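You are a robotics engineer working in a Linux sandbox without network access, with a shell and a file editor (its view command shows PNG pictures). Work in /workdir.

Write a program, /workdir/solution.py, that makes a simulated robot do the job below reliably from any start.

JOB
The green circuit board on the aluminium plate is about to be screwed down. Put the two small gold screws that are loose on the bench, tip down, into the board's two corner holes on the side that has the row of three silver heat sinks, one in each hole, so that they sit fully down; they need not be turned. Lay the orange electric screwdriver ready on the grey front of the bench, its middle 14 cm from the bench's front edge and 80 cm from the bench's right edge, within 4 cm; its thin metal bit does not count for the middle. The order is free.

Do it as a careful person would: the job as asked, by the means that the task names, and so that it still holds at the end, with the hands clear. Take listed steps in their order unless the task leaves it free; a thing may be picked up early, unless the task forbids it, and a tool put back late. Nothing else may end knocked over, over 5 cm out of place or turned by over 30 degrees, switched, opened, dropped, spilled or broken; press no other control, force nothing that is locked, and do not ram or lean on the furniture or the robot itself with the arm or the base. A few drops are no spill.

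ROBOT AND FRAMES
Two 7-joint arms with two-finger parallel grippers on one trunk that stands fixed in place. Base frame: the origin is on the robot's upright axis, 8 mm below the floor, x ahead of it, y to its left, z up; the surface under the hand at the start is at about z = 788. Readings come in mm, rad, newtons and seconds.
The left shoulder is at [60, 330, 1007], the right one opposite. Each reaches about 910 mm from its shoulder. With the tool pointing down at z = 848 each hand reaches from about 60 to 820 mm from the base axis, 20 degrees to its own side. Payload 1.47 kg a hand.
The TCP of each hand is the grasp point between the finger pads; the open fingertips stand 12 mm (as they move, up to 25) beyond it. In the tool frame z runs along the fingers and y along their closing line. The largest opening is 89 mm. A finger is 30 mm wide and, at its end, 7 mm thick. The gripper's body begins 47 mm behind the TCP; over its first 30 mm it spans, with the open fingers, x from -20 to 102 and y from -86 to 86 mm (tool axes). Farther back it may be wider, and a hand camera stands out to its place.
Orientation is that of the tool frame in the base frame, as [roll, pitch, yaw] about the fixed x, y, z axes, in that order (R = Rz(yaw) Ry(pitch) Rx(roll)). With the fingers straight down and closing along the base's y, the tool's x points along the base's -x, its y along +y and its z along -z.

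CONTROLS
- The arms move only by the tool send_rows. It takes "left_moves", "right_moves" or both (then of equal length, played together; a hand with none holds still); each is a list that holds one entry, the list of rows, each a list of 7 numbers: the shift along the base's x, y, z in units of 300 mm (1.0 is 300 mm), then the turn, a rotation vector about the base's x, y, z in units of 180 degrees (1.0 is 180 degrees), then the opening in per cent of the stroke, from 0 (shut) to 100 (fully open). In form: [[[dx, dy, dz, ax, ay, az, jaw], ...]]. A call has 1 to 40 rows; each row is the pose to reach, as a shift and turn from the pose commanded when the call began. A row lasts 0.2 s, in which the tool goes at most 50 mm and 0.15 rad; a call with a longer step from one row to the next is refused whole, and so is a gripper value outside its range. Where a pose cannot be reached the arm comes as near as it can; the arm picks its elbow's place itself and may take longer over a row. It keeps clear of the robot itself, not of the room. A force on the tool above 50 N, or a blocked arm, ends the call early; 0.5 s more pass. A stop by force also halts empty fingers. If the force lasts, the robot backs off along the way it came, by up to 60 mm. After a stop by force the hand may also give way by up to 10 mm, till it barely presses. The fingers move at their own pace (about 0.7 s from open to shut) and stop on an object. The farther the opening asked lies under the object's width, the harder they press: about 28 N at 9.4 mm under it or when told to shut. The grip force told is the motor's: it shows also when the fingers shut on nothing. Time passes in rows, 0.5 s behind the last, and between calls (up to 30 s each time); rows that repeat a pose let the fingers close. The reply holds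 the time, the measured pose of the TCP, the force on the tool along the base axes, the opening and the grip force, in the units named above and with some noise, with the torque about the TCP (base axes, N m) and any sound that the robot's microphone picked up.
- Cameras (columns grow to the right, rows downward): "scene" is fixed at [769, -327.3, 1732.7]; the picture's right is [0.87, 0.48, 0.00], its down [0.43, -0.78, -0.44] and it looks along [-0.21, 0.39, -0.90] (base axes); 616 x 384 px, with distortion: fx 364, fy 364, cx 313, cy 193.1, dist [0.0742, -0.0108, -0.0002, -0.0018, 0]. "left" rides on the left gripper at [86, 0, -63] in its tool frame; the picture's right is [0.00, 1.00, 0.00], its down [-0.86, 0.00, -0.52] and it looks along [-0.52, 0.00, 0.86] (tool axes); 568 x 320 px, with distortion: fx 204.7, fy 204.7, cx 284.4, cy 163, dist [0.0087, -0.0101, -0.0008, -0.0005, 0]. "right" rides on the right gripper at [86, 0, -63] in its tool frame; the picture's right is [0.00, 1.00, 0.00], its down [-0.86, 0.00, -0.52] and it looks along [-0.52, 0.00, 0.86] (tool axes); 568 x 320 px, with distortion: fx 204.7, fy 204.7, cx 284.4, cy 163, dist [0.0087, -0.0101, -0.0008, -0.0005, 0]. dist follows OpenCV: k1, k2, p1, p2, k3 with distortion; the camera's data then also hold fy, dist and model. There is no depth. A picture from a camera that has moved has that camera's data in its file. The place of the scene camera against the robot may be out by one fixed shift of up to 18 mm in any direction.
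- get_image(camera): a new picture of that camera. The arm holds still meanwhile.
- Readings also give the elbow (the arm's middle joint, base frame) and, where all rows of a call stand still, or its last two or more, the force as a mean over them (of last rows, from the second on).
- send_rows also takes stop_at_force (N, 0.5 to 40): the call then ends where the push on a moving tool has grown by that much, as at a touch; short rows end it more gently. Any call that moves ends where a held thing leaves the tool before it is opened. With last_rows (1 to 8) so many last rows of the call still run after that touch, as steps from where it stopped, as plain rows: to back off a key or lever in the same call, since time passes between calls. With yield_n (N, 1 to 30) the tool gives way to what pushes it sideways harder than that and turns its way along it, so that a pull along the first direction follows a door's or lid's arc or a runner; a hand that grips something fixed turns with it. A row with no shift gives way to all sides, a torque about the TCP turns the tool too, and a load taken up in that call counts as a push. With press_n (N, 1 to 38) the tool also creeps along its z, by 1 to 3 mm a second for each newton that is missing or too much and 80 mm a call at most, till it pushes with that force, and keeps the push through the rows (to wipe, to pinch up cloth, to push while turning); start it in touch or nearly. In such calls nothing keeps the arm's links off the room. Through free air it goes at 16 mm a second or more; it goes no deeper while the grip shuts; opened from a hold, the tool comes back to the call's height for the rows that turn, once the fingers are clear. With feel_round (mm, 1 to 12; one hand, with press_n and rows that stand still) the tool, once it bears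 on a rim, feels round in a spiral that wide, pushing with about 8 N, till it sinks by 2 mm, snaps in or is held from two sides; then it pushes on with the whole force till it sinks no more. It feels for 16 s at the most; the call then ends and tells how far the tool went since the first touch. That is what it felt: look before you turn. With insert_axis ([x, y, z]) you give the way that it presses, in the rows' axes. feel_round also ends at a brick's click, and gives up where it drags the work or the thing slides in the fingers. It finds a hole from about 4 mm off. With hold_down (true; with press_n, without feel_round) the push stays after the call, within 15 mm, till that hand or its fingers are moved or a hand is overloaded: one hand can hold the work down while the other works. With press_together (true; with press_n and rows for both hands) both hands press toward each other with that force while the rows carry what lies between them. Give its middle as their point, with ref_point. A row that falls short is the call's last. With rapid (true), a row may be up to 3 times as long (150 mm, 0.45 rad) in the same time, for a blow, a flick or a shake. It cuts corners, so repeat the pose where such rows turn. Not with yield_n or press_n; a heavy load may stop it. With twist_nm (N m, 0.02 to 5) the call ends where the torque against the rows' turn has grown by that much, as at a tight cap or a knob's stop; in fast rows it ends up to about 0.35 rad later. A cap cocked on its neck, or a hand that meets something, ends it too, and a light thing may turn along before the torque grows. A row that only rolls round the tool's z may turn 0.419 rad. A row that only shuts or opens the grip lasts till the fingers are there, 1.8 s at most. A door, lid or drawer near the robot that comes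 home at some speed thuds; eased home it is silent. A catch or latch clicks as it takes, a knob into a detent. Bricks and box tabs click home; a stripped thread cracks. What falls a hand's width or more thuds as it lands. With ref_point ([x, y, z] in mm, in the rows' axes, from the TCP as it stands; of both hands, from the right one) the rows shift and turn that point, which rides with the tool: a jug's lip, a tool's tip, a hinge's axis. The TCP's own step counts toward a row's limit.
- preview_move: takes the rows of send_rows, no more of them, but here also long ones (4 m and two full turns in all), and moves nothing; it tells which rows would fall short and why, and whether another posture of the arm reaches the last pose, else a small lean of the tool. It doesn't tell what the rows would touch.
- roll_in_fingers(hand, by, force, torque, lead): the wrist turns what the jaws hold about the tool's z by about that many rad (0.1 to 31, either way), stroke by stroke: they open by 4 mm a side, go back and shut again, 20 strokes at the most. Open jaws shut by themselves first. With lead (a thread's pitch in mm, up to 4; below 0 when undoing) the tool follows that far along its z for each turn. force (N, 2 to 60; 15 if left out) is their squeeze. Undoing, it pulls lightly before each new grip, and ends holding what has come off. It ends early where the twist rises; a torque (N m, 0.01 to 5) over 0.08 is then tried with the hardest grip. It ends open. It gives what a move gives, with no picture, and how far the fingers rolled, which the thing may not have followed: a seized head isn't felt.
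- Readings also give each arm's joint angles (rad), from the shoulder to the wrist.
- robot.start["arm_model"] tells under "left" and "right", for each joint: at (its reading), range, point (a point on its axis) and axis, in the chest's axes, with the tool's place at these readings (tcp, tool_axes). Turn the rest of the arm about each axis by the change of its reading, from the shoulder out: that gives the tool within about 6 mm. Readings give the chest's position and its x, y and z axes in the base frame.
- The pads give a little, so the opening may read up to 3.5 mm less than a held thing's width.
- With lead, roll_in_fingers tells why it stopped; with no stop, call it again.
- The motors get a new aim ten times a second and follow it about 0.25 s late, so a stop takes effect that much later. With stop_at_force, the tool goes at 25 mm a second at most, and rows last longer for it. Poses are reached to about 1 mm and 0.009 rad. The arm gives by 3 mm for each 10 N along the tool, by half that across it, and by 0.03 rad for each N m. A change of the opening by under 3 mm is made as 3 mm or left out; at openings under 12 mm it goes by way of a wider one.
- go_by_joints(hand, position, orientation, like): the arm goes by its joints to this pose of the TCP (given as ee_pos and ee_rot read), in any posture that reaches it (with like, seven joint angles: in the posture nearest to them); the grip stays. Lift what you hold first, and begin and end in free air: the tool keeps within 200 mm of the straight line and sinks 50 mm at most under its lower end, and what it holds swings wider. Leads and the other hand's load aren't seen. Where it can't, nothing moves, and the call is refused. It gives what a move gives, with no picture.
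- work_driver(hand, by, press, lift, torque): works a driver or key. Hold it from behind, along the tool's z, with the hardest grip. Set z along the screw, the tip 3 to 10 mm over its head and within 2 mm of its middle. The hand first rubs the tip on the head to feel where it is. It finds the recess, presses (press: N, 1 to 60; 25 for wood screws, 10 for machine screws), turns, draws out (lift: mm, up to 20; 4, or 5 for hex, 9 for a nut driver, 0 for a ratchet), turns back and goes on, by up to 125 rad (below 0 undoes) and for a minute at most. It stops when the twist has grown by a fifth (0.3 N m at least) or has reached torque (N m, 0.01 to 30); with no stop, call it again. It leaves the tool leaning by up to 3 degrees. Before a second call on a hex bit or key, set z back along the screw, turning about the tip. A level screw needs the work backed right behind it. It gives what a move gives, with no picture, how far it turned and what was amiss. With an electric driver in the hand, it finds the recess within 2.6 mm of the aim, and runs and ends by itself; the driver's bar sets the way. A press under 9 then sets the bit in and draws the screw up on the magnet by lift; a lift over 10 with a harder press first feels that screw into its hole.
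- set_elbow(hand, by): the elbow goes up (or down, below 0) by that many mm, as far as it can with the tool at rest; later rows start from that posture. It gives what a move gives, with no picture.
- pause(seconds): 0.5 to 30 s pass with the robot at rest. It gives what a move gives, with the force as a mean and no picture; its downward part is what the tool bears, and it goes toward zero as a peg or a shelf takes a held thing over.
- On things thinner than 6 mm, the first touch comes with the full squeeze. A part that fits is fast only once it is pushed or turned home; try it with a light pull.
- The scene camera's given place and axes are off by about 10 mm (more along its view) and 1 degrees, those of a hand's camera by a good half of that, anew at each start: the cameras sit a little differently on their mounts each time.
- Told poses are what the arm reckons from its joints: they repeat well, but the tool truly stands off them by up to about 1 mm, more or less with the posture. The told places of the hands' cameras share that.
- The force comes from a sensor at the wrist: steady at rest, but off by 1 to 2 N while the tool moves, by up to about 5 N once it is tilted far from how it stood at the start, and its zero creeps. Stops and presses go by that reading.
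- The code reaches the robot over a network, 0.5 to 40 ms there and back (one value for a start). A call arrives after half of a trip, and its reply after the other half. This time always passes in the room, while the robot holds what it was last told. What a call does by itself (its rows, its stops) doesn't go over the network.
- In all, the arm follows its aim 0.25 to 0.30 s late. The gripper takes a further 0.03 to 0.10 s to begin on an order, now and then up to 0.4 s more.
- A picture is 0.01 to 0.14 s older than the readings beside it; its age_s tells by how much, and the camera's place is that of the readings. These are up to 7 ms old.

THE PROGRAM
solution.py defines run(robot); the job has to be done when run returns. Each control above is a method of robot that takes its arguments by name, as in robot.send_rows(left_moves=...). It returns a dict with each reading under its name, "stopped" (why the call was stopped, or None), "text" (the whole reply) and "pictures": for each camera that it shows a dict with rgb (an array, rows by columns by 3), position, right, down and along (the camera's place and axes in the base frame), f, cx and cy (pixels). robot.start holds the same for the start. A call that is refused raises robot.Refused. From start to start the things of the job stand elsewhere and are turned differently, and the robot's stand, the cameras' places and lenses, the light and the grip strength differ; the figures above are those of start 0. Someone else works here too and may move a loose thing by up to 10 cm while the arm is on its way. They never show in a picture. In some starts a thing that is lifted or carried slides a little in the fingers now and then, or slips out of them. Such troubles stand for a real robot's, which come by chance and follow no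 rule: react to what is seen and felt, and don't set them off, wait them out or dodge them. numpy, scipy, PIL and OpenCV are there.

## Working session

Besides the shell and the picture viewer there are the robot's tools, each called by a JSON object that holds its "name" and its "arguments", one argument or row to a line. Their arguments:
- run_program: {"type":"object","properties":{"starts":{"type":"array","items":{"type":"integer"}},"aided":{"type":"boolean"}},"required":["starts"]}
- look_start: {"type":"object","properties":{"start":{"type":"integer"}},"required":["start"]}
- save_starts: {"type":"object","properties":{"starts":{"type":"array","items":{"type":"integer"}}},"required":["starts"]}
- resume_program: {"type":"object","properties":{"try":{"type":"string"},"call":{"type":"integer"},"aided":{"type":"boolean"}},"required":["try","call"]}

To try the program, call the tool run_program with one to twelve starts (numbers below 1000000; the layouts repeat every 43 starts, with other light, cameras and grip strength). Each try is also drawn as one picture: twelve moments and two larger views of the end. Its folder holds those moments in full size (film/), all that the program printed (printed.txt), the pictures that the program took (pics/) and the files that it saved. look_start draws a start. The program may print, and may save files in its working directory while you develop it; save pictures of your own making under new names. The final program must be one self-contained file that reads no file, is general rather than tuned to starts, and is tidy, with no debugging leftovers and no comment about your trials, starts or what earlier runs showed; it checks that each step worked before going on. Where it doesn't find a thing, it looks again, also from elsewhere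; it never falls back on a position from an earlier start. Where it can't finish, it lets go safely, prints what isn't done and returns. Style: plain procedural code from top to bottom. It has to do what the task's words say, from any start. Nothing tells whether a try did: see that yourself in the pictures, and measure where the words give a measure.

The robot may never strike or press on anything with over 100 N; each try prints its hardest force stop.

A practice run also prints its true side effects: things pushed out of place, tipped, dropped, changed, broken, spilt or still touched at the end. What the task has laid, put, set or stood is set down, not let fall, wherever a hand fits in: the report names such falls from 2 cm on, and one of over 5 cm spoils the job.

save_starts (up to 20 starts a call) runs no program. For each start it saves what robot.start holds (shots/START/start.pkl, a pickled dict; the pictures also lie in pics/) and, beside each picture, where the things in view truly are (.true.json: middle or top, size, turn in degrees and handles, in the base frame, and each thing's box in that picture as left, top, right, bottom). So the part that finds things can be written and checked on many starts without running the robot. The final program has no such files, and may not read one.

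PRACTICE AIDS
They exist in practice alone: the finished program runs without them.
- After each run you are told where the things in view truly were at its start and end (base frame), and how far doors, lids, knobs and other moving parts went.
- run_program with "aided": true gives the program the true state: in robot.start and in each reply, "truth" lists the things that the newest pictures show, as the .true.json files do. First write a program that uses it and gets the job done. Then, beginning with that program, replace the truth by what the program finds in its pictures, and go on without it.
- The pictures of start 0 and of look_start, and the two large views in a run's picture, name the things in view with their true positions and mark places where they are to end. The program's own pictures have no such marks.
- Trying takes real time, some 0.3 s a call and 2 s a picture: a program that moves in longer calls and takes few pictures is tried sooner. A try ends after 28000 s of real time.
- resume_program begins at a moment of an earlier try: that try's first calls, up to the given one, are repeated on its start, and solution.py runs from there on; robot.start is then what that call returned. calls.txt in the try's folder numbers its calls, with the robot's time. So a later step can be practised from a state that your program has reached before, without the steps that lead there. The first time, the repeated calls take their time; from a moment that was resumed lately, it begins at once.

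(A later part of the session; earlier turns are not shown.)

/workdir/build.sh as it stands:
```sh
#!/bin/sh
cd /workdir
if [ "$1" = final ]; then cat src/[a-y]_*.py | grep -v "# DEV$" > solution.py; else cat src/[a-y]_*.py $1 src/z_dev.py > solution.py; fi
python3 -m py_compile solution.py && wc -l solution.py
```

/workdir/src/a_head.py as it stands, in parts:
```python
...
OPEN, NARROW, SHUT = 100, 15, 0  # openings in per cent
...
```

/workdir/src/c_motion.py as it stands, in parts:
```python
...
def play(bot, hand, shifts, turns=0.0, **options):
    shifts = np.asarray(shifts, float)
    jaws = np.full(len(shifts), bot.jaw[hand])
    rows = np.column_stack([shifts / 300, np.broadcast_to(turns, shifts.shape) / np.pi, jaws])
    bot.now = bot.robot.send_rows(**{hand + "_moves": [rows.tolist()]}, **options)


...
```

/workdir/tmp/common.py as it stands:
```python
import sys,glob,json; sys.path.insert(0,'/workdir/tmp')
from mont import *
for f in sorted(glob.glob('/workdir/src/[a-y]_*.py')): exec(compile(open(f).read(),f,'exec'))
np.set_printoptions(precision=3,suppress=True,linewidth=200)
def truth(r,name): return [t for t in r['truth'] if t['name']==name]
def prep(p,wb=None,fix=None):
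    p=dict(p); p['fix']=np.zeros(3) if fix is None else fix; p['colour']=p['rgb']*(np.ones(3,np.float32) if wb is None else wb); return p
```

{"name": "run_program", "arguments": {
  "starts": [43004,43005,43006,43007,43008,43009,43010,43011,86012,86013,86014,86015]
}}

```text
start 43004: the program ran to its end; ended at 414 s after 296 calls; force stops 0; side effects: none; picture: runs/038_start43004/film.png
truly, at the start (base frame, mm): near left screw hole top [683.0, 65.0, 784.0], turned -94.0 degrees; near right screw hole top [681.0, -102.0, 784.0], turned -94.0 degrees; electric screwdriver middle [608.0, -370.0, 796.0], turned -98.0 degrees; grey bench front top [455.0, 142.0, 774.0], turned -94.0 degrees; screwdriver bit middle [624.0, -229.0, 796.0], turned to -0.0 degrees (shut 0.0, open 360.0); torque ring middle [619.0, -270.0, 796.0], turned to -0.0 degrees (shut -60.0, open 60.0); direction switch middle [605.0, -366.0, 820.0], slid to 0.0 (shut 0.0, open 9.0); screwdriver trigger middle [636.0, -327.0, 796.0], turned to -0.0 degrees (shut 0.0, open 6.0); bright blue parts bin middle [656.0, 374.0, 797.0], turned -96.0 degrees; air screwdriver bit middle [746.0, -246.0, 783.0], turned to 0.0 degrees (shut 0.0, open 360.0); dark blue parts bin middle [730.0, 364.0, 794.0], turned -95.0 degrees; power board middle [754.0, -19.0, 814.0], turned -91.0 degrees; aluminium chassis plate middle [773.0, -44.0, 822.0], turned -91.0 degrees
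truly, at the end (base frame, mm): board screw middle [683.0, 66.0, 783.0], turned -113.0 degrees; near left screw hole top [683.0, 65.0, 784.0], turned -94.0 degrees; board screw middle [681.0, -102.0, 783.0], turned -101.0 degrees; near right screw hole top [681.0, -102.0, 784.0], turned -94.0 degrees; electric screwdriver middle [444.0, -129.0, 796.0], turned -93.0 degrees; grey bench front top [455.0, 142.0, 774.0], turned -94.0 degrees; bright blue parts bin middle [656.0, 374.0, 797.0], turned -96.0 degrees
truly, parts that move: screwdriver bit turns from 0 (shut) to 360 (open) degrees: -0 at the start, -0 to -0 on the way, 0 at the end; torque ring turns from -60 (shut) to 60 (open) degrees: -0 at the start, -0 to -0 on the way, 0 at the end; direction switch slides from 0 (shut) to 9 (open) mm: 0 at the start, 0 to 0 on the way, 0 at the end; screwdriver trigger turns from 0 (shut) to 6 (open) degrees: -0 at the start, -0 to -0 on the way, -0 at the end; air screwdriver bit turns from 0 (shut) to 360 (open) degrees: 0 at the start, 0 to 0 on the way, 0 at the end; air screwdriver lever turns from 0 (shut) to 6 (open) degrees: -0 at the start, -0 to -0 on the way, -0 at the end

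start 43005: the program ran to its end; ended at 334 s after 249 calls; force stops 0; side effects: none; picture: runs/038_start43005/film.png
truly, at the start (base frame, mm): near left screw hole top [639.0, 126.0, 783.0], turned -94.0 degrees; near right screw hole top [636.0, -41.0, 783.0], turned -94.0 degrees; electric screwdriver middle [577.0, -267.0, 796.0], turned -153.0 degrees; grey bench front top [412.0, 204.0, 774.0], turned -94.0 degrees; direction switch middle [579.0, -263.0, 820.0], slid to 0.0 (shut 0.0, open 9.0); screwdriver trigger middle [628.0, -265.0, 796.0], turned to -0.0 degrees (shut 0.0, open 6.0); torque ring middle [665.0, -219.0, 796.0], turned to 0.0 degrees (shut -60.0, open 60.0); screwdriver bit middle [702.0, -200.0, 796.0], turned to -0.0 degrees (shut 0.0, open 360.0); air screwdriver bit middle [700.0, -186.0, 782.0], turned to 0.0 degrees (shut 0.0, open 360.0); aluminium chassis plate middle [728.0, 16.0, 822.0], turned -91.0 degrees; coiled air hose middle [840.0, -299.0, 1034.0]; thermistor wire middle [779.0, -69.0, 830.0]; power board middle [710.0, 41.0, 813.0], turned -91.0 degrees; sensor lead middle [778.0, -150.0, 789.0]; sensor lead middle [778.0, -147.0, 789.0]
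truly, at the end (base frame, mm): board screw middle [639.0, 126.0, 783.0], turned -97.0 degrees; near left screw hole top [639.0, 126.0, 783.0], turned -94.0 degrees; board screw middle [636.0, -41.0, 783.0], turned -111.0 degrees; near right screw hole top [636.0, -41.0, 783.0], turned -94.0 degrees; electric screwdriver middle [406.0, -66.0, 796.0], turned -94.0 degrees; grey bench front top [412.0, 204.0, 774.0], turned -94.0 degrees; bright blue parts bin middle [614.0, 435.0, 797.0], turned -96.0 degrees; screwdriver cord middle [627.0, -593.0, 779.0]; dark blue parts bin middle [688.0, 424.0, 794.0], turned -96.0 degrees
truly, parts that move: direction switch slides from 0 (shut) to 9 (open) mm: 0 at the start, 0 to 0 on the way, 0 at the end; screwdriver trigger turns from 0 (shut) to 6 (open) degrees: -0 at the start, -0 to -0 on the way, -0 at the end; torque ring turns from -60 (shut) to 60 (open) degrees: 0 at the start, 0 to 0 on the way, 0 at the end; screwdriver bit turns from 0 (shut) to 360 (open) degrees: -0 at the start, -0 to -0 on the way, -0 at the end; air screwdriver bit turns from 0 (shut) to 360 (open) degrees: 0 at the start, 0 to 0 on the way, 0 at the end; air screwdriver lever turns from 0 (shut) to 6 (open) degrees: -0 at the start, -0 to -0 on the way, -0 at the end

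start 43006: the program ran to its end; ended at 344 s after 251 calls; force stops 0; side effects: none; picture: runs/038_start43006/film.png
truly, at the start (base frame, mm): near left screw hole top [566.0, 170.0, 796.0], turned -86.0 degrees; near right screw hole top [587.0, 5.0, 796.0], turned -86.0 degrees; electric screwdriver middle [532.0, -190.0, 809.0], turned -168.0 degrees; grey bench front top [330.0, 215.0, 787.0], turned -86.0 degrees; direction switch middle [535.0, -186.0, 833.0], slid to 0.0 (shut 0.0, open 9.0); screwdriver trigger middle [582.0, -202.0, 809.0], turned to -0.0 degrees (shut 0.0, open 6.0); power board middle [649.0, 97.0, 826.0], turned -83.0 degrees; torque ring middle [630.0, -166.0, 809.0], turned to 0.0 degrees (shut -60.0, open 60.0); bright blue parts bin middle [497.0, 473.0, 810.0], turned -88.0 degrees; screwdriver bit middle [671.0, -158.0, 809.0], turned to -0.0 degrees (shut 0.0, open 360.0); air screwdriver bit middle [671.0, -129.0, 795.0], turned to 0.0 degrees (shut 0.0, open 360.0); dark blue parts bin middle [573.0, 472.0, 807.0], turned -87.0 degrees; aluminium chassis plate middle [670.0, 75.0, 834.0], turned -83.0 degrees
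truly, at the end (base frame, mm): board screw middle [567.0, 171.0, 795.0], turned -87.0 degrees; near left screw hole top [566.0, 170.0, 796.0], turned -86.0 degrees; board screw middle [588.0, 4.0, 795.0], turned -122.0 degrees; near right screw hole top [587.0, 5.0, 796.0], turned -86.0 degrees; electric screwdriver middle [362.0, -55.0, 809.0], turned -87.0 degrees; grey bench front top [330.0, 215.0, 787.0], turned -86.0 degrees; bright blue parts bin middle [497.0, 473.0, 810.0], turned -88.0 degrees; dark blue parts bin middle [573.0, 472.0, 807.0], turned -87.0 degrees; white screw pot middle [504.0, 710.0, 804.0], turned -86.0 degrees; dark green screw box middle [656.0, 454.0, 813.0], turned -87.0 degrees; screwdriver cord middle [645.0, -533.0, 792.0]; screwdriver bit middle [351.0, 87.0, 809.0], turned to -0.0 degrees (shut 0.0, open 360.0)
truly, parts that move: direction switch slides from 0 (shut) to 9 (open) mm: 0 at the start, 0 to 0 on the way, 0 at the end; screwdriver trigger turns from 0 (shut) to 6 (open) degrees: -0 at the start, -0 to -0 on the way, -0 at the end; torque ring turns from -60 (shut) to 60 (open) degrees: 0 at the start, 0 to 0 on the way, 0 at the end; screwdriver bit turns from 0 (shut) to 360 (open) degrees: -0 at the start, -0 to -0 on the way, -0 at the end; air screwdriver bit turns from 0 (shut) to 360 (open) degrees: 0 at the start, 0 to 0 on the way, 0 at the end

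start 43007: the program ran to its end; ended at 329 s after 256 calls; force stops 0; side effects: none; picture: runs/038_start43007/film.png
truly, at the start (base frame, mm): board screw middle [410.0, 320.0, 784.0], turned -89.0 degrees; near left screw hole top [604.0, 231.0, 795.0], turned -89.0 degrees; board screw middle [413.0, 150.0, 784.0], turned -89.0 degrees; near right screw hole top [616.0, 65.0, 795.0], turned -89.0 degrees; electric screwdriver middle [488.0, -92.0, 807.0], turned -105.0 degrees; grey bench front top [371.0, 289.0, 785.0], turned -89.0 degrees; direction switch middle [486.0, -88.0, 831.0], slid to 0.0 (shut 0.0, open 9.0); screwdriver trigger middle [521.0, -53.0, 807.0], turned to -0.0 degrees (shut 0.0, open 6.0); torque ring middle [510.0, 6.0, 807.0], turned to -0.0 degrees (shut -60.0, open 60.0); screwdriver bit middle [521.0, 46.0, 807.0], turned to -0.0 degrees (shut 0.0, open 360.0); bright blue parts bin middle [552.0, 537.0, 808.0], turned -91.0 degrees; air screwdriver bit middle [692.0, -74.0, 794.0], turned to 0.0 degrees (shut 0.0, open 360.0); dark blue parts bin middle [627.0, 532.0, 805.0], turned -90.0 degrees; power board middle [682.0, 153.0, 825.0], turned -86.0 degrees; aluminium chassis plate middle [703.0, 130.0, 833.0], turned -86.0 degrees; thermistor wire middle [761.0, 49.0, 841.0]
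truly, at the end (base frame, mm): board screw middle [604.0, 231.0, 794.0], turned -100.0 degrees; near left screw hole top [604.0, 231.0, 795.0], turned -89.0 degrees; board screw middle [616.0, 64.0, 794.0], turned -102.0 degrees; near right screw hole top [616.0, 65.0, 795.0], turned -89.0 degrees; electric screwdriver middle [389.0, 16.0, 807.0], turned -89.0 degrees; grey bench front top [371.0, 289.0, 785.0], turned -89.0 degrees; bright blue parts bin middle [552.0, 537.0, 808.0], turned -91.0 degrees; screwdriver bit middle [383.0, 158.0, 807.0], turned to 0.0 degrees (shut 0.0, open 360.0); torque ring middle [384.0, 117.0, 807.0], turned to -0.0 degrees (shut -60.0, open 60.0); screwdriver cord middle [656.0, -491.0, 791.0]
truly, parts that move: direction switch slides from 0 (shut) to 9 (open) mm: 0 at the start, 0 to 0 on the way, 0 at the end; screwdriver trigger turns from 0 (shut) to 6 (open) degrees: -0 at the start, -0 to -0 on the way, -0 at the end; torque ring turns from -60 (shut) to 60 (open) degrees: -0 at the start, -0 to -0 on the way, -0 at the end; screwdriver bit turns from 0 (shut) to 360 (open) degrees: -0 at the start, -0 to -0 on the way, 0 at the end; air screwdriver bit turns from 0 (shut) to 360 (open) degrees: 0 at the start, 0 to 0 on the way, 0 at the end

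start 43008: the program ran to its end; ended at 374 s after 280 calls; force stops 0; side effects: none; picture: runs/038_start43008/film.png
truly, at the start (base frame, mm): board screw middle [427.0, 190.0, 779.0], turned -89.0 degrees; near left screw hole top [621.0, 102.0, 789.0], turned -89.0 degrees; near right screw hole top [634.0, -65.0, 789.0], turned -89.0 degrees; electric screwdriver middle [578.0, -342.0, 802.0], turned -118.0 degrees; grey bench front top [388.0, 159.0, 780.0], turned -89.0 degrees; direction switch middle [577.0, -337.0, 826.0], slid to 0.0 (shut 0.0, open 9.0); torque ring middle [622.0, -251.0, 802.0], turned to -0.0 degrees (shut -60.0, open 60.0); screwdriver trigger middle [619.0, -310.0, 802.0], turned to -0.0 degrees (shut 0.0, open 6.0); screwdriver bit middle [641.0, -214.0, 802.0], turned to -0.0 degrees (shut 0.0, open 360.0); air screwdriver bit middle [710.0, -203.0, 788.0], turned to 0.0 degrees (shut 0.0, open 360.0); power board middle [700.0, 24.0, 819.0], turned -86.0 degrees; aluminium chassis plate middle [720.0, 1.0, 827.0], turned -86.0 degrees; thermistor wire middle [779.0, -80.0, 836.0]
truly, at the end (base frame, mm): board screw middle [621.0, 101.0, 788.0], turned -108.0 degrees; near left screw hole top [621.0, 102.0, 789.0], turned -89.0 degrees; board screw middle [634.0, -65.0, 788.0], turned -65.0 degrees; near right screw hole top [634.0, -65.0, 789.0], turned -89.0 degrees; electric screwdriver middle [408.0, -113.0, 802.0], turned -89.0 degrees; grey bench front top [388.0, 159.0, 780.0], turned -89.0 degrees; bright blue parts bin middle [568.0, 407.0, 803.0], turned -91.0 degrees; dark blue parts bin middle [643.0, 403.0, 800.0], turned -90.0 degrees
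truly, parts that move: direction switch slides from 0 (shut) to 9 (open) mm: 0 at the start, 0 to 0 on the way, 0 at the end; torque ring turns from -60 (shut) to 60 (open) degrees: -0 at the start, -0 to -0 on the way, 0 at the end; screwdriver trigger turns from 0 (shut) to 6 (open) degrees: -0 at the start, -0 to -0 on the way, -0 at the end; screwdriver bit turns from 0 (shut) to 360 (open) degrees: -0 at the start, -0 to -0 on the way, 0 at the end; air screwdriver bit turns from 0 (shut) to 360 (open) degrees: 0 at the start, 0 to 0 on the way, 0 at the end; air screwdriver lever turns from 0 (shut) to 6 (open) degrees: -0 at the start, -0 to -0 on the way, -0 at the end

start 43009: the program ran to its end; ended at 542 s after 371 calls; force stops 0; side effects: none; picture: runs/038_start43009/film.png
truly, at the start (base frame, mm): near left screw hole top [713.0, 174.0, 780.0], turned -87.0 degrees; near right screw hole top [730.0, 8.0, 780.0], turned -87.0 degrees; electric screwdriver middle [653.0, -230.0, 792.0], turned -168.0 degrees; grey bench front top [477.0, 224.0, 770.0], turned -87.0 degrees; direction switch middle [656.0, -226.0, 816.0], slid to 0.0 (shut 0.0, open 9.0)
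truly, at the end (base frame, mm): board screw middle [712.0, 174.0, 779.0], turned -154.0 degrees; near left screw hole top [713.0, 174.0, 780.0], turned -87.0 degrees; board screw middle [730.0, 8.0, 779.0], turned -114.0 degrees; near right screw hole top [730.0, 8.0, 780.0], turned -87.0 degrees; electric screwdriver middle [505.0, -43.0, 792.0], turned -87.0 degrees; grey bench front top [477.0, 224.0, 770.0], turned -87.0 degrees; bright blue parts bin middle [650.0, 478.0, 793.0], turned -89.0 degrees
truly, parts that move: direction switch slides from 0 (shut) to 9 (open) mm: 0 at the start, 0 to 0 on the way, 0 at the end; air screwdriver bit turns from 0 (shut) to 360 (open) degrees: 0 at the start, 0 to 0 on the way, 0 at the end; torque ring turns from -60 (shut) to 60 (open) degrees: 0 at the start, 0 to 0 on the way, -0 at the end; screwdriver trigger turns from 0 (shut) to 6 (open) degrees: -0 at the start, -0 to -0 on the way, -0 at the end; screwdriver bit turns from 0 (shut) to 360 (open) degrees: -0 at the start, -0 to -0 on the way, 0 at the end; air screwdriver lever turns from 0 (shut) to 6 (open) degrees: -0 at the start, -0 to -0 on the way, -0 at the end

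start 43010: the program ran to its end; ended at 421 s after 304 calls; force stops 0; side effects: none; picture: runs/038_start43010/film.png
truly, at the start (base frame, mm): board screw middle [502.0, 256.0, 781.0], turned -88.0 degrees; near left screw hole top [698.0, 170.0, 791.0], turned -88.0 degrees; near right screw hole top [712.0, 4.0, 791.0], turned -88.0 degrees; electric screwdriver middle [707.0, -267.0, 804.0], turned -85.0 degrees; grey bench front top [463.0, 224.0, 782.0], turned -88.0 degrees; screwdriver bit middle [692.0, -126.0, 804.0], turned to -0.0 degrees (shut 0.0, open 360.0); torque ring middle [695.0, -167.0, 804.0], turned to -0.0 degrees (shut -60.0, open 60.0); direction switch middle [703.0, -263.0, 828.0], slid to 0.0 (shut 0.0, open 9.0); screwdriver trigger middle [725.0, -218.0, 804.0], turned to -0.0 degrees (shut 0.0, open 6.0); air screwdriver bit middle [791.0, -133.0, 790.0], turned to 0.0 degrees (shut 0.0, open 360.0); aluminium chassis plate middle [798.0, 71.0, 829.0], turned -85.0 degrees
truly, at the end (base frame, mm): board screw middle [697.0, 170.0, 790.0], turned -105.0 degrees; near left screw hole top [698.0, 170.0, 791.0], turned -88.0 degrees; board screw middle [712.0, 4.0, 790.0], turned -95.0 degrees; near right screw hole top [712.0, 4.0, 791.0], turned -88.0 degrees; electric screwdriver middle [486.0, -42.0, 804.0], turned -88.0 degrees; grey bench front top [463.0, 224.0, 782.0], turned -88.0 degrees; bright blue parts bin middle [640.0, 475.0, 805.0], turned -90.0 degrees
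truly, parts that move: screwdriver bit turns from 0 (shut) to 360 (open) degrees: -0 at the start, -0 to -0 on the way, 0 at the end; torque ring turns from -60 (shut) to 60 (open) degrees: -0 at the start, -0 to -0 on the way, -0 at the end; direction switch slides from 0 (shut) to 9 (open) mm: 0 at the start, 0 to 0 on the way, 0 at the end; screwdriver trigger turns from 0 (shut) to 6 (open) degrees: -0 at the start, -0 to -0 on the way, -0 at the end; air screwdriver bit turns from 0 (shut) to 360 (open) degrees: 0 at the start, 0 to 0 on the way, 0 at the end; air screwdriver lever turns from 0 (shut) to 6 (open) degrees: -0 at the start, -0 to -0 on the way, -0 at the end

start 43011: the program ran to its end; ended at 358 s after 259 calls; force stops 0; side effects: none; picture: runs/038_start43011/film.png
truly, at the start (base frame, mm): near left screw hole top [724.0, 84.0, 793.0], turned -91.0 degrees; near right screw hole top [729.0, -83.0, 793.0], turned -91.0 degrees; electric screwdriver middle [699.0, -343.0, 805.0], turned -57.0 degrees; grey bench front top [493.0, 151.0, 783.0], turned -91.0 degrees; screwdriver bit middle [618.0, -226.0, 805.0], turned to -0.0 degrees (shut 0.0, open 360.0); torque ring middle [641.0, -260.0, 805.0], turned to -0.0 degrees (shut -60.0, open 60.0); screwdriver trigger middle [692.0, -291.0, 805.0], turned to -0.0 degrees (shut 0.0, open 6.0); direction switch middle [694.0, -341.0, 829.0], slid to 0.0 (shut 0.0, open 9.0); air screwdriver bit middle [800.0, -224.0, 792.0], turned to 0.0 degrees (shut 0.0, open 360.0); aluminium chassis plate middle [818.0, -21.0, 831.0], turned -88.0 degrees
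truly, at the end (base frame, mm): board screw middle [724.0, 85.0, 792.0], turned -95.0 degrees; near left screw hole top [724.0, 84.0, 793.0], turned -91.0 degrees; board screw middle [729.0, -83.0, 792.0], turned -109.0 degrees; near right screw hole top [729.0, -83.0, 793.0], turned -91.0 degrees; electric screwdriver middle [499.0, -115.0, 805.0], turned -91.0 degrees; grey bench front top [493.0, 151.0, 783.0], turned -91.0 degrees; bright blue parts bin middle [683.0, 392.0, 806.0], turned -93.0 degrees; direction switch middle [496.0, -111.0, 829.0], slid to 0.0 (shut 0.0, open 9.0)
truly, parts that move: screwdriver bit turns from 0 (shut) to 360 (open) degrees: -0 at the start, -0 to -0 on the way, -0 at the end; torque ring turns from -60 (shut) to 60 (open) degrees: -0 at the start, -0 to -0 on the way, 0 at the end; screwdriver trigger turns from 0 (shut) to 6 (open) degrees: -0 at the start, -0 to -0 on the way, -0 at the end; direction switch slides from 0 (shut) to 9 (open) mm: 0 at the start, 0 to 0 on the way, 0 at the end; air screwdriver bit turns from 0 (shut) to 360 (open) degrees: 0 at the start, 0 to 0 on the way, 0 at the end; air screwdriver lever turns from 0 (shut) to 6 (open) degrees: -0 at the start, -0 to -0 on the way, -0 at the end

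start 86012: the program ran to its end; ended at 454 s after 323 calls; force stops 0; side effects: none; picture: runs/038_start86012/film.png
truly, at the start (base frame, mm): near left screw hole top [698.0, 112.0, 796.0], turned -93.0 degrees; near right screw hole top [697.0, -55.0, 796.0], turned -93.0 degrees; electric screwdriver middle [594.0, -306.0, 809.0], turned -135.0 degrees; grey bench front top [469.0, 187.0, 787.0], turned -93.0 degrees; direction switch middle [595.0, -301.0, 833.0], slid to 0.0 (shut 0.0, open 9.0); bright blue parts bin middle [667.0, 421.0, 810.0], turned -95.0 degrees; torque ring middle [663.0, -233.0, 809.0], turned to 0.0 degrees (shut -60.0, open 60.0); screwdriver trigger middle [643.0, -289.0, 809.0], turned to -0.0 degrees (shut 0.0, open 6.0); power board middle [770.0, 29.0, 826.0], turned -90.0 degrees; screwdriver bit middle [693.0, -204.0, 809.0], turned to -0.0 degrees (shut 0.0, open 360.0)
truly, at the end (base frame, mm): board screw middle [698.0, 112.0, 795.0], turned -158.0 degrees; near left screw hole top [698.0, 112.0, 796.0], turned -93.0 degrees; board screw middle [697.0, -54.0, 795.0], turned -98.0 degrees; near right screw hole top [697.0, -55.0, 796.0], turned -93.0 degrees; electric screwdriver middle [467.0, -81.0, 809.0], turned -93.0 degrees; grey bench front top [469.0, 187.0, 787.0], turned -93.0 degrees; bright blue parts bin middle [667.0, 421.0, 810.0], turned -95.0 degrees
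truly, parts that move: direction switch slides from 0 (shut) to 9 (open) mm: 0 at the start, 0 to 0 on the way, 0 at the end; torque ring turns from -60 (shut) to 60 (open) degrees: 0 at the start, 0 to 0 on the way, 0 at the end; screwdriver trigger turns from 0 (shut) to 6 (open) degrees: -0 at the start, -0 to -0 on the way, -0 at the end; screwdriver bit turns from 0 (shut) to 360 (open) degrees: -0 at the start, -0 to -0 on the way, -0 at the end; air screwdriver bit turns from 0 (shut) to 360 (open) degrees: 0 at the start, 0 to 0 on the way, 0 at the end; air screwdriver lever turns from 0 (shut) to 6 (open) degrees: -0 at the start, -0 to -0 on the way, -0 at the end

start 86013: the program ran to its end; ended at 360 s after 267 calls; force stops 0; side effects: none; picture: runs/038_start86013/film.png
truly, at the start (base frame, mm): board screw middle [466.0, 224.0, 779.0], turned -85.0 degrees; near left screw hole top [665.0, 149.0, 790.0], turned -85.0 degrees; near right screw hole top [689.0, -16.0, 790.0], turned -85.0 degrees; electric screwdriver middle [648.0, -283.0, 802.0], turned -114.0 degrees; grey bench front top [429.0, 191.0, 780.0], turned -85.0 degrees; direction switch middle [647.0, -278.0, 827.0], slid to 0.0 (shut 0.0, open 9.0); torque ring middle [686.0, -190.0, 802.0], turned to -0.0 degrees (shut -60.0, open 60.0); screwdriver trigger middle [687.0, -250.0, 802.0], turned to -0.0 degrees (shut 0.0, open 6.0); screwdriver bit middle [703.0, -152.0, 802.0], turned to -0.0 degrees (shut 0.0, open 360.0); bright blue parts bin middle [592.0, 451.0, 803.0], turned -87.0 degrees; air screwdriver bit middle [774.0, -149.0, 789.0], turned to 0.0 degrees (shut 0.0, open 360.0); power board middle [749.0, 76.0, 820.0], turned -82.0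 degrees; aluminium chassis plate middle [771.0, 55.0, 828.0], turned -82.0 degrees; dark blue parts bin middle [667.0, 451.0, 800.0], turned -86.0 degrees
truly, at the end (base frame, mm): board screw middle [665.0, 149.0, 789.0], turned -88.0 degrees; near left screw hole top [665.0, 149.0, 790.0], turned -85.0 degrees; board screw middle [689.0, -16.0, 789.0], turned -82.0 degrees; near right screw hole top [689.0, -16.0, 790.0], turned -85.0 degrees; electric screwdriver middle [466.0, -77.0, 802.0], turned -85.0 degrees; grey bench front top [429.0, 191.0, 780.0], turned -85.0 degrees; bright blue parts bin middle [592.0, 451.0, 803.0], turned -87.0 degrees; dark blue parts bin middle [667.0, 451.0, 800.0], turned -86.0 degrees
truly, parts that move: direction switch slides from 0 (shut) to 9 (open) mm: 0 at the start, 0 to 0 on the way, 0 at the end; torque ring turns from -60 (shut) to 60 (open) degrees: -0 at the start, -0 to -0 on the way, 0 at the end; screwdriver trigger turns from 0 (shut) to 6 (open) degrees: -0 at the start, -0 to -0 on the way, -0 at the end; screwdriver bit turns from 0 (shut) to 360 (open) degrees: -0 at the start, -0 to -0 on the way, -0 at the end; air screwdriver bit turns from 0 (shut) to 360 (open) degrees: 0 at the start, 0 to 0 on the way, 0 at the end; air screwdriver lever turns from 0 (shut) to 6 (open) degrees: -0 at the start, -0 to -0 on the way, -0 at the end

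start 86014: the program ran to its end; ended at 389 s after 296 calls; force stops 0; side effects: none; picture: runs/038_start86014/film.png
truly, at the start (base frame, mm): near left screw hole top [656.0, 274.0, 789.0], turned -86.0 degrees; near right screw hole top [675.0, 108.0, 789.0], turned -86.0 degrees; electric screwdriver middle [558.0, -65.0, 801.0], turned -112.0 degrees; grey bench front top [420.0, 322.0, 779.0], turned -86.0 degrees; direction switch middle [557.0, -60.0, 826.0], slid to 0.0 (shut 0.0, open 9.0); screwdriver trigger middle [596.0, -30.0, 801.0], turned to -0.0 degrees (shut 0.0, open 6.0); torque ring middle [593.0, 30.0, 801.0], turned to -0.0 degrees (shut -60.0, open 60.0); screwdriver bit middle [609.0, 68.0, 801.0], turned to -0.0 degrees (shut 0.0, open 360.0)
truly, at the end (base frame, mm): board screw middle [656.0, 274.0, 788.0], turned -92.0 degrees; near left screw hole top [656.0, 274.0, 789.0], turned -86.0 degrees; board screw middle [675.0, 108.0, 788.0], turned -87.0 degrees; near right screw hole top [675.0, 108.0, 789.0], turned -86.0 degrees; electric screwdriver middle [448.0, 54.0, 801.0], turned -87.0 degrees; grey bench front top [420.0, 322.0, 779.0], turned -86.0 degrees; screwdriver bit middle [437.0, 196.0, 801.0], turned to -0.0 degrees (shut 0.0, open 360.0); bright blue parts bin middle [590.0, 577.0, 802.0], turned -88.0 degrees; torque ring middle [440.0, 154.0, 801.0], turned to 0.0 degrees (shut -60.0, open 60.0); dark blue parts bin middle [665.0, 576.0, 799.0], turned -88.0 degrees
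truly, parts that move: direction switch slides from 0 (shut) to 9 (open) mm: 0 at the start, 0 to 0 on the way, 0 at the end; screwdriver trigger turns from 0 (shut) to 6 (open) degrees: -0 at the start, -0 to -0 on the way, -0 at the end; torque ring turns from -60 (shut) to 60 (open) degrees: -0 at the start, -0 to -0 on the way, 0 at the end; screwdriver bit turns from 0 (shut) to 360 (open) degrees: -0 at the start, -0 to -0 on the way, -0 at the end; air screwdriver bit turns from 0 (shut) to 360 (open) degrees: 0 at the start, 0 to 0 on the way, 0 at the end; air screwdriver lever turns from 0 (shut) to 6 (open) degrees: -0 at the start, -0 to -0 on the way, -0 at the end

start 86015: the program ran to its end; ended at 411 s after 283 calls; force stops 0; side effects: none; picture: runs/038_start86015/film.png
truly, at the start (base frame, mm): near left screw hole top [719.0, 99.0, 781.0], turned -97.0 degrees; near right screw hole top [707.0, -67.0, 781.0], turned -97.0 degrees; electric screwdriver middle [578.0, -277.0, 793.0], turned -168.0 degrees; grey bench front top [496.0, 189.0, 772.0], turned -97.0 degrees; direction switch middle [582.0, -273.0, 818.0], slid to 0.0 (shut 0.0, open 9.0); screwdriver trigger middle [629.0, -289.0, 793.0], turned to -0.0 degrees (shut 0.0, open 6.0); torque ring middle [677.0, -253.0, 793.0], turned to 0.0 degrees (shut -60.0, open 60.0); screwdriver bit middle [717.0, -244.0, 793.0], turned to -0.0 degrees (shut 0.0, open 360.0); air screwdriver bit middle [764.0, -215.0, 780.0], turned to 0.0 degrees (shut 0.0, open 360.0); aluminium chassis plate middle [802.0, -15.0, 819.0], turned -94.0 degrees; power board middle [785.0, 11.0, 811.0], turned -94.0 degrees
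truly, at the end (base frame, mm): board screw middle [719.0, 100.0, 780.0], turned -116.0 degrees; near left screw hole top [719.0, 99.0, 781.0], turned -97.0 degrees; board screw middle [707.0, -68.0, 780.0], turned -107.0 degrees; near right screw hole top [707.0, -67.0, 781.0], turned -97.0 degrees; electric screwdriver middle [475.0, -79.0, 793.0], turned -97.0 degrees; grey bench front top [496.0, 189.0, 772.0], turned -97.0 degrees
truly, parts that move: direction switch slides from 0 (shut) to 9 (open) mm: 0 at the start, 0 to 0 on the way, 0 at the end; screwdriver trigger turns from 0 (shut) to 6 (open) degrees: -0 at the start, -0 to -0 on the way, -0 at the end; torque ring turns from -60 (shut) to 60 (open) degrees: 0 at the start, 0 to 0 on the way, 0 at the end; screwdriver bit turns from 0 (shut) to 360 (open) degrees: -0 at the start, -0 to -0 on the way, -0 at the end; air screwdriver bit turns from 0 (shut) to 360 (open) degrees: 0 at the start, 0 to 0 on the way, 0 at the end; air screwdriver lever turns from 0 (shut) to 6 (open) degrees: -0 at the start, -0 to -0 on the way, -0 at the end
```

```bash
cd /workdir && python3 tmp/sum.py 038; cat runs/038_start*/printed.txt | sort | uniq -c; ls runs/038_start43009; for s in 43009 86012; do echo == $s; grep -v "see_driver\|measure_hole\|find_" runs/038_start$s/notes.txt | cut -c1-110; done; cat > tmp/drv.py <<'EOF'
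import numpy as np,sys
# rows: bench top x y, right hole x y, driver x y
for line in sys.stdin:
    n,*v=line.split(); o,h,d=np.array(v,float).reshape(3,2); q=h-o
    a=np.arctan2(q[1],q[0])-np.arctan2(-231,239); R=np.array([[np.cos(a),-np.sin(a)],[np.sin(a),np.cos(a)]])
    e=(d-o)@R-[0,-280]; print(n,e.round(),round(np.hypot(*e)))
EOF
python3 tmp/drv.py <<'EOF'
43004 455 142 681 -102 444 -129
43005 412 204 636 -41 406 -66
43006 330 215 587 5 362 -55
43007 371 289 616 65 389 16
43008 388 159 634 -65 408 -113
43009 477 224 730 8 505 -43
43010 463 224 712 4 486 -42
43011 493 151 729 -83 499 -115
86012 469 187 697 -55 467 -81
86013 429 191 689 -16 466 -77
86014 420 322 675 108 448 54
86015 496 189 707 -67 475 -79
EOF
```

```text
43004: t=414 slide [0.3,0.7] feel [1.9,2.4] seats 2
     [236] TROUBLE the right hand can't reach [ 475. -364.  811.]
43005: t=334 slide [0.9,0.4] feel [2.0,2.0] seats 2
43006: t=344 slide [0.4,0.6] feel [2.0,2.1] seats 2
43007: t=329 slide [0.6,0.7] feel [2.2,2.2] seats 2
43008: t=374 slide [0.4,1.1] feel [2.1,2.0] seats 2
     [220] TROUBLE the right hand can't reach [ 459. -347.  815.]
43009: t=542 slide [0.2,2.7,1.0,0.3] feel [4.1,2.1,2.6] seats 3
     [119] TROUBLE the screw slid in the fingers
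43010: t=421 slide [0.0,0.8,0.1] feel [4.4,2.1,2.0] seats 3
43011: t=358 slide [0.4,0.0] feel [2.4,2.0] seats 2
86012: t=454 slide [0.4,1.3,0.6] feel [2.2,2.1] seats 3
86013: t=360 slide [0.2,0.1] feel [2.0,1.9] seats 2
86014: t=389 slide [0.2,0.4] feel [1.9,2.1] seats 2
86015: t=411 slide [0.3,0.2] feel [2.0,2.2] seats 2
calls.txt
film
film.png
log.pkl
notes.txt
pics
printed.txt
solution.py
== 43009
[20] count_heat_sinks [] -> 3
[38] choose_screw [] -> None
[43] choose_screw [] -> ([515.47, 253.48, 771.7 ])
[49] shank 1.11
[63] pinch_screw ['left'] -> ([-9.55,0., 24.7 ])
[67] see_slide [] -> np.float64(0.20378463696813842)
[87] seat_screw [] -> None
[95] feel_head [] -> np.float64(4.100128076922488)
[95] choose_screw [] -> ([713.8 , 173.53, 783.7 ])
[101] shank 1.06
[115] pinch_screw ['left'] -> ([-13.63, 0.,24.7 ])
[119] see_slide [] -> np.float64(2.6842669811546642)
[119] TROUBLE the screw slid in the fingers
[130] choose_screw [] -> ([603.44, 158.26, 771.7 ])
[136] shank 1.12
[152] pinch_screw ['left'] -> ([-10.1, 0. ,24.7])
[156] see_slide [] -> np.float64(1.0023973500730516)
[170] seat_screw [] -> None
[178] feel_head [] -> np.float64(2.1307337922113447)
[196] choose_screw [] -> None
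[201] choose_screw [] -> ([525.98,84.83, 771.61])
[207] shank 1.05
[247] pinch_screw ['left'] -> ([-9.06,0., 24.7 ])
[251] see_slide [] -> np.float64(0.33697984397560043)
[280] seat_screw [] -> None
[288] feel_head [] -> np.float64(2.576792506459242)
== 86012
[23] count_heat_sinks [] -> 3
[41] choose_screw [] -> None
[46] choose_screw [] -> ([511.26, 214.68, 787.92])
[52] shank 1.09
[71] pinch_screw ['left'] -> ([-10.61, 0.,24.7 ])
[75] see_slide [] -> np.float64(0.36662469639283835)
[108] seat_screw [] -> None
[111] choose_screw [] -> ([687.75, 115.21, 789.92])
[117] shank 1.14
[126] pinch_screw ['left'] -> ([-14.21, 0.,24.7 ])
[130] see_slide [] -> np.float64(1.258215865905301)
[148] seat_screw [] -> None
[156] feel_head [] -> np.float64(2.199824851951803)
[188] choose_screw [] -> None
[193] choose_screw [] -> ([500.77,44.28, 787.7 ])
[199] shank 1.09
[209] pinch_screw ['right'] -> ([-9.02,0., 24.7 ])
[213] see_slide [] -> np.float64(0.6133367862053549)
[243] seat_screw [] -> None
[251] feel_head [] -> np.float64(2.1046326961863997)
43004 [4. 9.] 10
43005 [11. 10.] 15
43006 [9. 8.] 13
43007 [10.  7.] 12
43008 [12.  8.] 14
43009 [11. 12.] 16
43010 [11. 13.] 17
43011 [ 9. 14.] 17
86012 [11. 12.] 16
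86013 [11. 10.] 15
86014 [ 9. 11.] 14
86015 [ 9. 11.] 15
```

```bash
cd /workdir && cat tmp/l2.py; python3 tmp/l2.py 038_start43004 226 244; python3 tmp/l2.py 038_start43008 212 226; python3 - <<'EOF'
import pickle
for s,a in (('43004',233),('43008',217)):
    L,ST=pickle.load(open(f'/workdir/runs/038_start{s}/log.pkl','rb'))
    for i in range(a-1,a+3):
        r=L[i]['r']; print(i,r['right_joint angles'],r['right_elbow'],[t for t in r['text'].split('\n') if not t.startswith(('left','right_','chest','time'))])
EOF
grep -h "can't reach" runs/0[23]*/notes.txt | sort | uniq -c
```

```text
import sys,pickle,numpy as np
from scipy.spatial.transform import Rotation
L,ST=pickle.load(open('/workdir/runs/'+sys.argv[1]+'/log.pkl','rb'))
h="left"; a,b=int(sys.argv[2]),int(sys.argv[3])
for i,l in enumerate(L):
    if not a<=i<b or 'refused' in l or l['name']=='get_image': continue
    kw=l['kw']; h=kw.get('hand') or kw.get('camera') or ('left' if 'left_moves' in kw else 'right' if 'right_moves' in kw else h); r=l['last']
    P=np.array(r[h+'_ee_pos']); R=Rotation.from_euler('xyz',r[h+'_ee_rot']).as_matrix(); Q=P+R@[-10,0,24.7]
    T=[t for t in l['r'].get('truth',[]) if t['name']=='board screw' and np.linalg.norm(t['centre']-Q)<90]
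    print(i,'>'.join(l['st'].replace('>play','').split('>')[-2:]),r['time'],'w',r[h+'_width'],r[h+'_grasp_force'],Q.round(1),'F',r[h+'_force'],[(np.array(t['centre']).astype(int).tolist(),t['tilt'],t['yaw']) for t in T],(r['stopped'] or '')[:60],'THUD'*('thud' in r['text']))
226 tend_driver>move 320.0 w 88.7 0.0 [ 600.1 -393.8  832.5] F [0.2, 0.3, 0.0] []  
227 tend_driver>look 321.2 w 88.7 0.1 [ 600.1 -393.8  832.9] F [0.2, -0.2, 0.3] []  
229 tend_driver>move 322.2 w 88.7 0.1 [ 600.2 -393.9  807.4] F [0.0, 0.0, 0.2] []  
230 touch_down>creep 324.4 w 88.7 0.1 [ 600.1 -393.8  777.5] F [0.2, -0.1, 0.2] []  
231 tend_driver>set_jaw 326.0 w 43.5 23.2 [ 600.6 -394.5  778.3] F [2.5, -1.1, 2.0] []  
232 rise>move 327.4 w 43.5 23.1 [ 600.  -394.   791.5] F [0.2, -0.1, -5.7] []  
233 tend_driver>move 329.7 w 44.9 22.0 [ 480.7 -387.1  798.8] F [8.9, 0.6, 7.1] []  
234 tend_driver>move 330.5 w 44.9 22.6 [ 479.2 -386.8  798.8] F [13.5, -2.2, 17.1] []  
235 tend_driver>move 331.3 w 44.9 22.1 [ 479.1 -386.9  798.7] F [19.7, -1.9, 28.7] []  
236 let_go>set_jaw 332.5 w 44.9 22.0 [ 479.1 -386.9  798.7] F [19.6, -1.9, 28.8] []  
237 touch_down>creep 333.5 w 44.5 22.0 [ 478.4 -387.1  799. ] F [-2.5, -0.1, 2.0] [] stopped in row 2 (right hand): the force on the tool changed 
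238 let_go>set_jaw 335.1 w 88.7 0.0 [ 479.2 -387.3  798.6] F [0.2, -0.2, 0.4] []  
239 rise>move 336.3 w 88.7 0.1 [ 478.3 -387.3  823.5] F [0.2, -0.2, 0.3] []  
240 swing>move 337.6 w 88.7 0.1 [ 463.8 -387.5  930.3] F [0.0, 0.2, 0.3] []  
241 find_driver>swing 339.2 w 88.7 0.1 [ 564.  -200.9  992.1] F [-0.1, -0.1, 0.4] []  
242 find_driver>look 340.4 w 88.7 0.2 [ 563.9 -200.8  992.2] F [-0.1, 0.0, 0.4] []  
213 tend_driver>move 281.6 w 88.8 0.0 [ 563.3 -364.6  811.9] F [0.1, 0.2, 0.4] []  
214 touch_down>creep 283.7 w 88.8 0.0 [ 563.5 -364.1  782.1] F [0.3, -0.3, 0.5] []  
215 tend_driver>set_jaw 285.3 w 43.5 27.1 [ 563.  -363.6  782.4] F [-1.2, -0.8, 1.3] []  
216 rise>move 286.6 w 43.5 26.7 [ 562.8 -363.8  795.8] F [0.0, -0.5, -5.6] []  
217 tend_driver>move 288.8 w 44.4 27.2 [ 455.  -366.7  803.6] F [5.4, 1.1, 3.2] []  
218 tend_driver>move 289.6 w 44.4 26.9 [ 455.  -366.7  803.7] F [8.3, 0.4, 14.5] []  
219 tend_driver>move 290.3 w 44.4 27.2 [ 454.9 -366.7  803.7] F [10.1, -1.0, 24.3] []  
220 let_go>set_jaw 291.5 w 44.4 27.6 [ 454.8 -366.7  803.7] F [10.1, -0.9, 24.6] []  
221 touch_down>creep 292.6 w 44.4 27.2 [ 454.2 -366.7  803.8] F [-1.1, -0.7, -2.9] [] stopped in row 3 (right hand): the force on the tool changed 
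222 let_go>set_jaw 294.1 w 88.8 0.0 [ 455.2 -367.4  803.5] F [-0.1, 0.0, 0.5] []  
223 rise>move 295.3 w 88.8 0.0 [ 454.6 -366.9  828.4] F [0.1, -0.1, 0.0] []  
224 swing>move 296.4 w 88.8 0.1 [ 443.1 -367.1  934.2] F [0.6, 0.0, 0.4] []  
225 find_driver>swing 298.0 w 88.8 0.1 [ 528.5 -185.5  997.1] F [0.4, -0.1, -0.2] []  
232 [-0.791, 0.583, 0.775, 1.897, -0.52, 0.876, -1.185] [222.0, -441.1, 1231.0] ["right joints allow a turn about the tool's z of: [5.236, -2.094]"]
233 [-1.166, 0.148, 1.047, 2.421, -0.215, 0.63, -1.382] [129.0, -375.8, 1293.1] ["right joints allow a turn about the tool's z of: [4.538, -2.269]"]
234 [-1.171, 0.141, 1.049, 2.426, -0.204, 0.63, -1.389] [128.1, -374.0, 1292.9] ["right joints allow a turn about the tool's z of: [4.538, -2.269]"]
235 [-1.162, 0.145, 1.044, 2.421, -0.215, 0.637, -1.381] [129.0, -374.9, 1293.0] ["right joints allow a turn about the tool's z of: [4.538, -2.269]"]
216 [-0.405, 0.347, 0.372, 2.073, -0.182, 0.749, -1.016] [200.9, -370.0, 1266.0] ["right joints allow a turn about the tool's z of: [4.363, -2.618]"]
217 [-0.473, -0.012, 0.401, 2.508, 0.019, 0.618, -1.178] [109.0, -332.1, 1301.0] ["right joints allow a turn about the tool's z of: [4.189, -1.745]"]
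218 [-0.471, -0.005, 0.401, 2.499, 0.009, 0.63, -1.168] [111.0, -333.1, 1299.9] ["right joints allow a turn about the tool's z of: [4.189, -1.92]"]
219 [-0.469, -0.007, 0.401, 2.501, -0.003, 0.627, -1.155] [111.0, -333.1, 1299.9] ["right joints allow a turn about the tool's z of: [4.189, -1.92]"]
      1 [202] TROUBLE the left hand can't reach [  0.   0. 775.]
      1 [220] TROUBLE the right hand can't reach [ 459. -347.  815.]
      1 [236] TROUBLE the right hand can't reach [ 475. -364.  811.]
      1 [279] TROUBLE the right hand can't reach [ 442. -257.  811.]
```

```bash
cd /workdir && cat > tmp/e15.py <<'EOF'

def run(robot):
    bot = SimpleNamespace(robot=robot, now=robot.start, jaw={"left": NARROW, "right": SHUT}, gain={}, fix={})
    def show(tag):
        r = robot.get_image(camera="right")
        T = [t for t in r['truth'] if t['name'] in ('electric screwdriver', 'screwdriver bit', 'torque ring')]
        print(tag, bot.now['right_ee_pos'], bot.now['right_force'], bot.now['right_torque'], bot.now['right_width'], [(t['name'][-6:], t['centre'], t.get('tilt'), t.get('yaw')) for t in T])
    show('start')
    for k in range(4):
        play(bot, "right", np.outer([.5, 1], [-30, 2, 0])); show(k)
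    robot.get_image(camera="scene")
EOF
./build.sh tmp/e15.py; python3 - <<'EOF'
import pickle,numpy as np
L,ST=pickle.load(open('/workdir/runs/038_start43004/log.pkl','rb'))
print(np.array(L[233]['kw']['right_moves'][0]).round(4)*[300,300,300,180,180,180,1]); print(L[233]['r']['text']); print(L[232]['r']['right_ee_pos'],L[232]['r']['right_ee_rot'],L[232]['r']['right_torque'])
EOF
grep -l "can't reach \[ 442" runs/0[23]*/notes.txt
```

```text
891 solution.py
[[-1.4250e+01  9.3000e-01  6.0000e-02  0.0000e+00  0.0000e+00  0.0000e+00
   0.0000e+00]
 [-2.8500e+01  1.8600e+00  9.0000e-02  0.0000e+00  0.0000e+00  0.0000e+00
   0.0000e+00]
 [-4.2780e+01  2.8200e+00  1.5000e-01  0.0000e+00  0.0000e+00  0.0000e+00
   0.0000e+00]
 [-5.7030e+01  3.7500e+00  2.1000e-01  0.0000e+00  0.0000e+00  0.0000e+00
   0.0000e+00]
 [-7.1280e+01  4.6800e+00  2.4000e-01  0.0000e+00  0.0000e+00  0.0000e+00
   0.0000e+00]
 [-8.5530e+01  5.6100e+00  3.0000e-01  0.0000e+00  0.0000e+00  0.0000e+00
   0.0000e+00]
 [-9.9780e+01  6.5400e+00  3.3000e-01  0.0000e+00  0.0000e+00  0.0000e+00
   0.0000e+00]
 [-1.1406e+02  7.4700e+00  3.9000e-01  0.0000e+00  0.0000e+00  0.0000e+00
   0.0000e+00]
 [-1.2831e+02  8.4300e+00  4.5000e-01  0.0000e+00  0.0000e+00  0.0000e+00
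   0.0000e+00]]
time: 329.7
left_ee_pos: [329.9, 450.3, 1050.3]
left_ee_rot: [3.14, -0.002, -2.34]
left_force: [0.3, 0.0, 0.3]
left_torque: [-0.01, 0.05, 0.01]
left_width: 12.9
left_grasp_force: 0.1
left_joint angles: [-2.248, 1.093, 2.388, 2.295, -0.665, 1.754, -1.995]
left_elbow: [-63.9, 541.1, 1176.1]
right_ee_pos: [481.4, -377.2, 823.5]
right_ee_rot: [3.115, -0.002, 1.43]
right_force: [8.9, 0.6, 7.1]
right_torque: [0.06, -0.24, -0.09]
right_width: 44.9
right_grasp_force: 22.0
right_joint angles: [-1.166, 0.148, 1.047, 2.421, -0.215, 0.63, -1.382]
right_elbow: [129.0, -375.8, 1293.1]
right joints allow a turn about the tool's z of: [4.538, -2.269]
chest position: [-0.0, 0.0, 1007.1]
chest axes: [[1.0, 0.0, 0.0], [0.0, 1.0, -0.0001], [0.0, 0.0001, 1.0]]
[601.4, -384.2, 816.2] [-3.14, -0.002, 1.431] [-0.09, 0.02, 0.0]
runs/028_start91/notes.txt
```

{"name": "resume_program", "arguments": {
  "try": "038_start43004",
  "call": 233,
  "aided": true
}}

```text
start 43004: the program ran to its end; ended at 332 s after 10 calls; force stops 0; side effects: driver is still touched; picture: runs/039_start43004/film.png
truly, at the start (base frame, mm): near left screw hole top [683.0, 65.0, 784.0], turned -94.0 degrees; near right screw hole top [681.0, -102.0, 784.0], turned -94.0 degrees; electric screwdriver middle [608.0, -370.0, 796.0], turned -98.0 degrees; grey bench front top [455.0, 142.0, 774.0], turned -94.0 degrees; screwdriver bit middle [624.0, -229.0, 796.0], turned to -0.0 degrees (shut 0.0, open 360.0); torque ring middle [619.0, -270.0, 796.0], turned to -0.0 degrees (shut -60.0, open 60.0); direction switch middle [605.0, -366.0, 820.0], slid to 0.0 (shut 0.0, open 9.0); screwdriver trigger middle [636.0, -327.0, 796.0], turned to -0.0 degrees (shut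 0.0, open 6.0); bright blue parts bin middle [656.0, 374.0, 797.0], turned -96.0 degrees; air screwdriver bit middle [746.0, -246.0, 783.0], turned to 0.0 degrees (shut 0.0, open 360.0); dark blue parts bin middle [730.0, 364.0, 794.0], turned -95.0 degrees; power board middle [754.0, -19.0, 814.0], turned -91.0 degrees; aluminium chassis plate middle [773.0, -44.0, 822.0], turned -91.0 degrees
truly, at the end (base frame, mm): near left screw hole top [683.0, 65.0, 784.0], turned -94.0 degrees; near right screw hole top [681.0, -102.0, 784.0], turned -94.0 degrees; electric screwdriver middle [490.0, -363.0, 796.0], turned -98.0 degrees; grey bench front top [455.0, 142.0, 774.0], turned -94.0 degrees; direction switch middle [487.0, -359.0, 820.0], slid to 0.0 (shut 0.0, open 9.0); screwdriver trigger middle [518.0, -320.0, 796.0], turned to -0.0 degrees (shut 0.0, open 6.0); torque ring middle [501.0, -263.0, 796.0], turned to 0.0 degrees (shut -60.0, open 60.0); screwdriver bit middle [507.0, -222.0, 796.0], turned to -0.0 degrees (shut 0.0, open 360.0); air screwdriver bit middle [746.0, -246.0, 783.0], turned to 0.0 degrees (shut 0.0, open 360.0); small panel lug middle [815.0, -342.0, 777.0], turned -174.0 degrees; air screwdriver middle [844.0, -248.0, 783.0], turned -1.0 degrees; air screwdriver lever middle [860.0, -248.0, 796.0], turned to -0.0 degrees (shut 0.0, open 6.0); aluminium chassis plate middle [773.0, -44.0, 822.0], turned -91.0 degrees; wired front panel middle [861.0, -500.0, 790.0], turned -81.0 degrees; thermistor wire middle [824.0, -129.0, 830.0]; black panel lead middle [903.0, -402.0, 781.0]
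truly, parts that move: screwdriver bit turns from 0 (shut) to 360 (open) degrees: -0 at the start, -0 to -0 on the way, -0 at the end; torque ring turns from -60 (shut) to 60 (open) degrees: -0 at the start, -0 to -0 on the way, 0 at the end; direction switch slides from 0 (shut) to 9 (open) mm: 0 at the start, 0 to 0 on the way, 0 at the end; screwdriver trigger turns from 0 (shut) to 6 (open) degrees: -0 at the start, -0 to -0 on the way, -0 at the end; air screwdriver bit turns from 0 (shut) to 360 (open) degrees: 0 at the start, 0 to 0 on the way, 0 at the end; air screwdriver lever turns from 0 (shut) to 6 (open) degrees: -0 at the start, -0 to -0 on the way, -0 at the end
start [601.2, -384.2, 816.5] [0.2, -0.1, -5.7] [-0.09, 0.02, 0.0] 43.5 [('driver', [606.0, -371.0, 810.0], 0, -98.0), ('e ring', [617.0, -270.0, 810.0], None, None), ('er bit', [622.0, -229.0, 810.0], None, None)]
0 [571.4, -382.0, 818.5] [-4.3, 0.6, 5.6] [0.08, 0.1, 0.16] 44.9 [('driver', [576.0, -368.0, 796.0], 0, -97.0), ('e ring', [585.0, -267.0, 796.0], None, None), ('er bit', [590.0, -226.0, 796.0], None, None)]
1 [544.4, -380.7, 818.5] [3.9, -0.3, 2.8] [0.07, -0.14, -0.02] 43.9 [('driver', [549.0, -367.0, 796.0], 1, -98.0), ('e ring', [560.0, -266.0, 796.0], None, None), ('er bit', [566.0, -225.0, 796.0], None, None)]
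2 [514.2, -379.2, 818.4] [5.0, -0.7, 2.4] [0.16, -0.19, -0.11] 43.9 [('driver', [520.0, -365.0, 796.0], 0, -98.0), ('e ring', [530.0, -264.0, 796.0], None, None), ('er bit', [536.0, -223.0, 796.0], None, None)]
3 [484.7, -377.4, 818.4] [5.6, -0.3, 1.9] [0.2, -0.21, -0.13] 43.9 [('driver', [490.0, -363.0, 796.0], 1, -98.0), ('e ring', [501.0, -263.0, 796.0], None, None), ('er bit', [507.0, -222.0, 796.0], None, None)]
```

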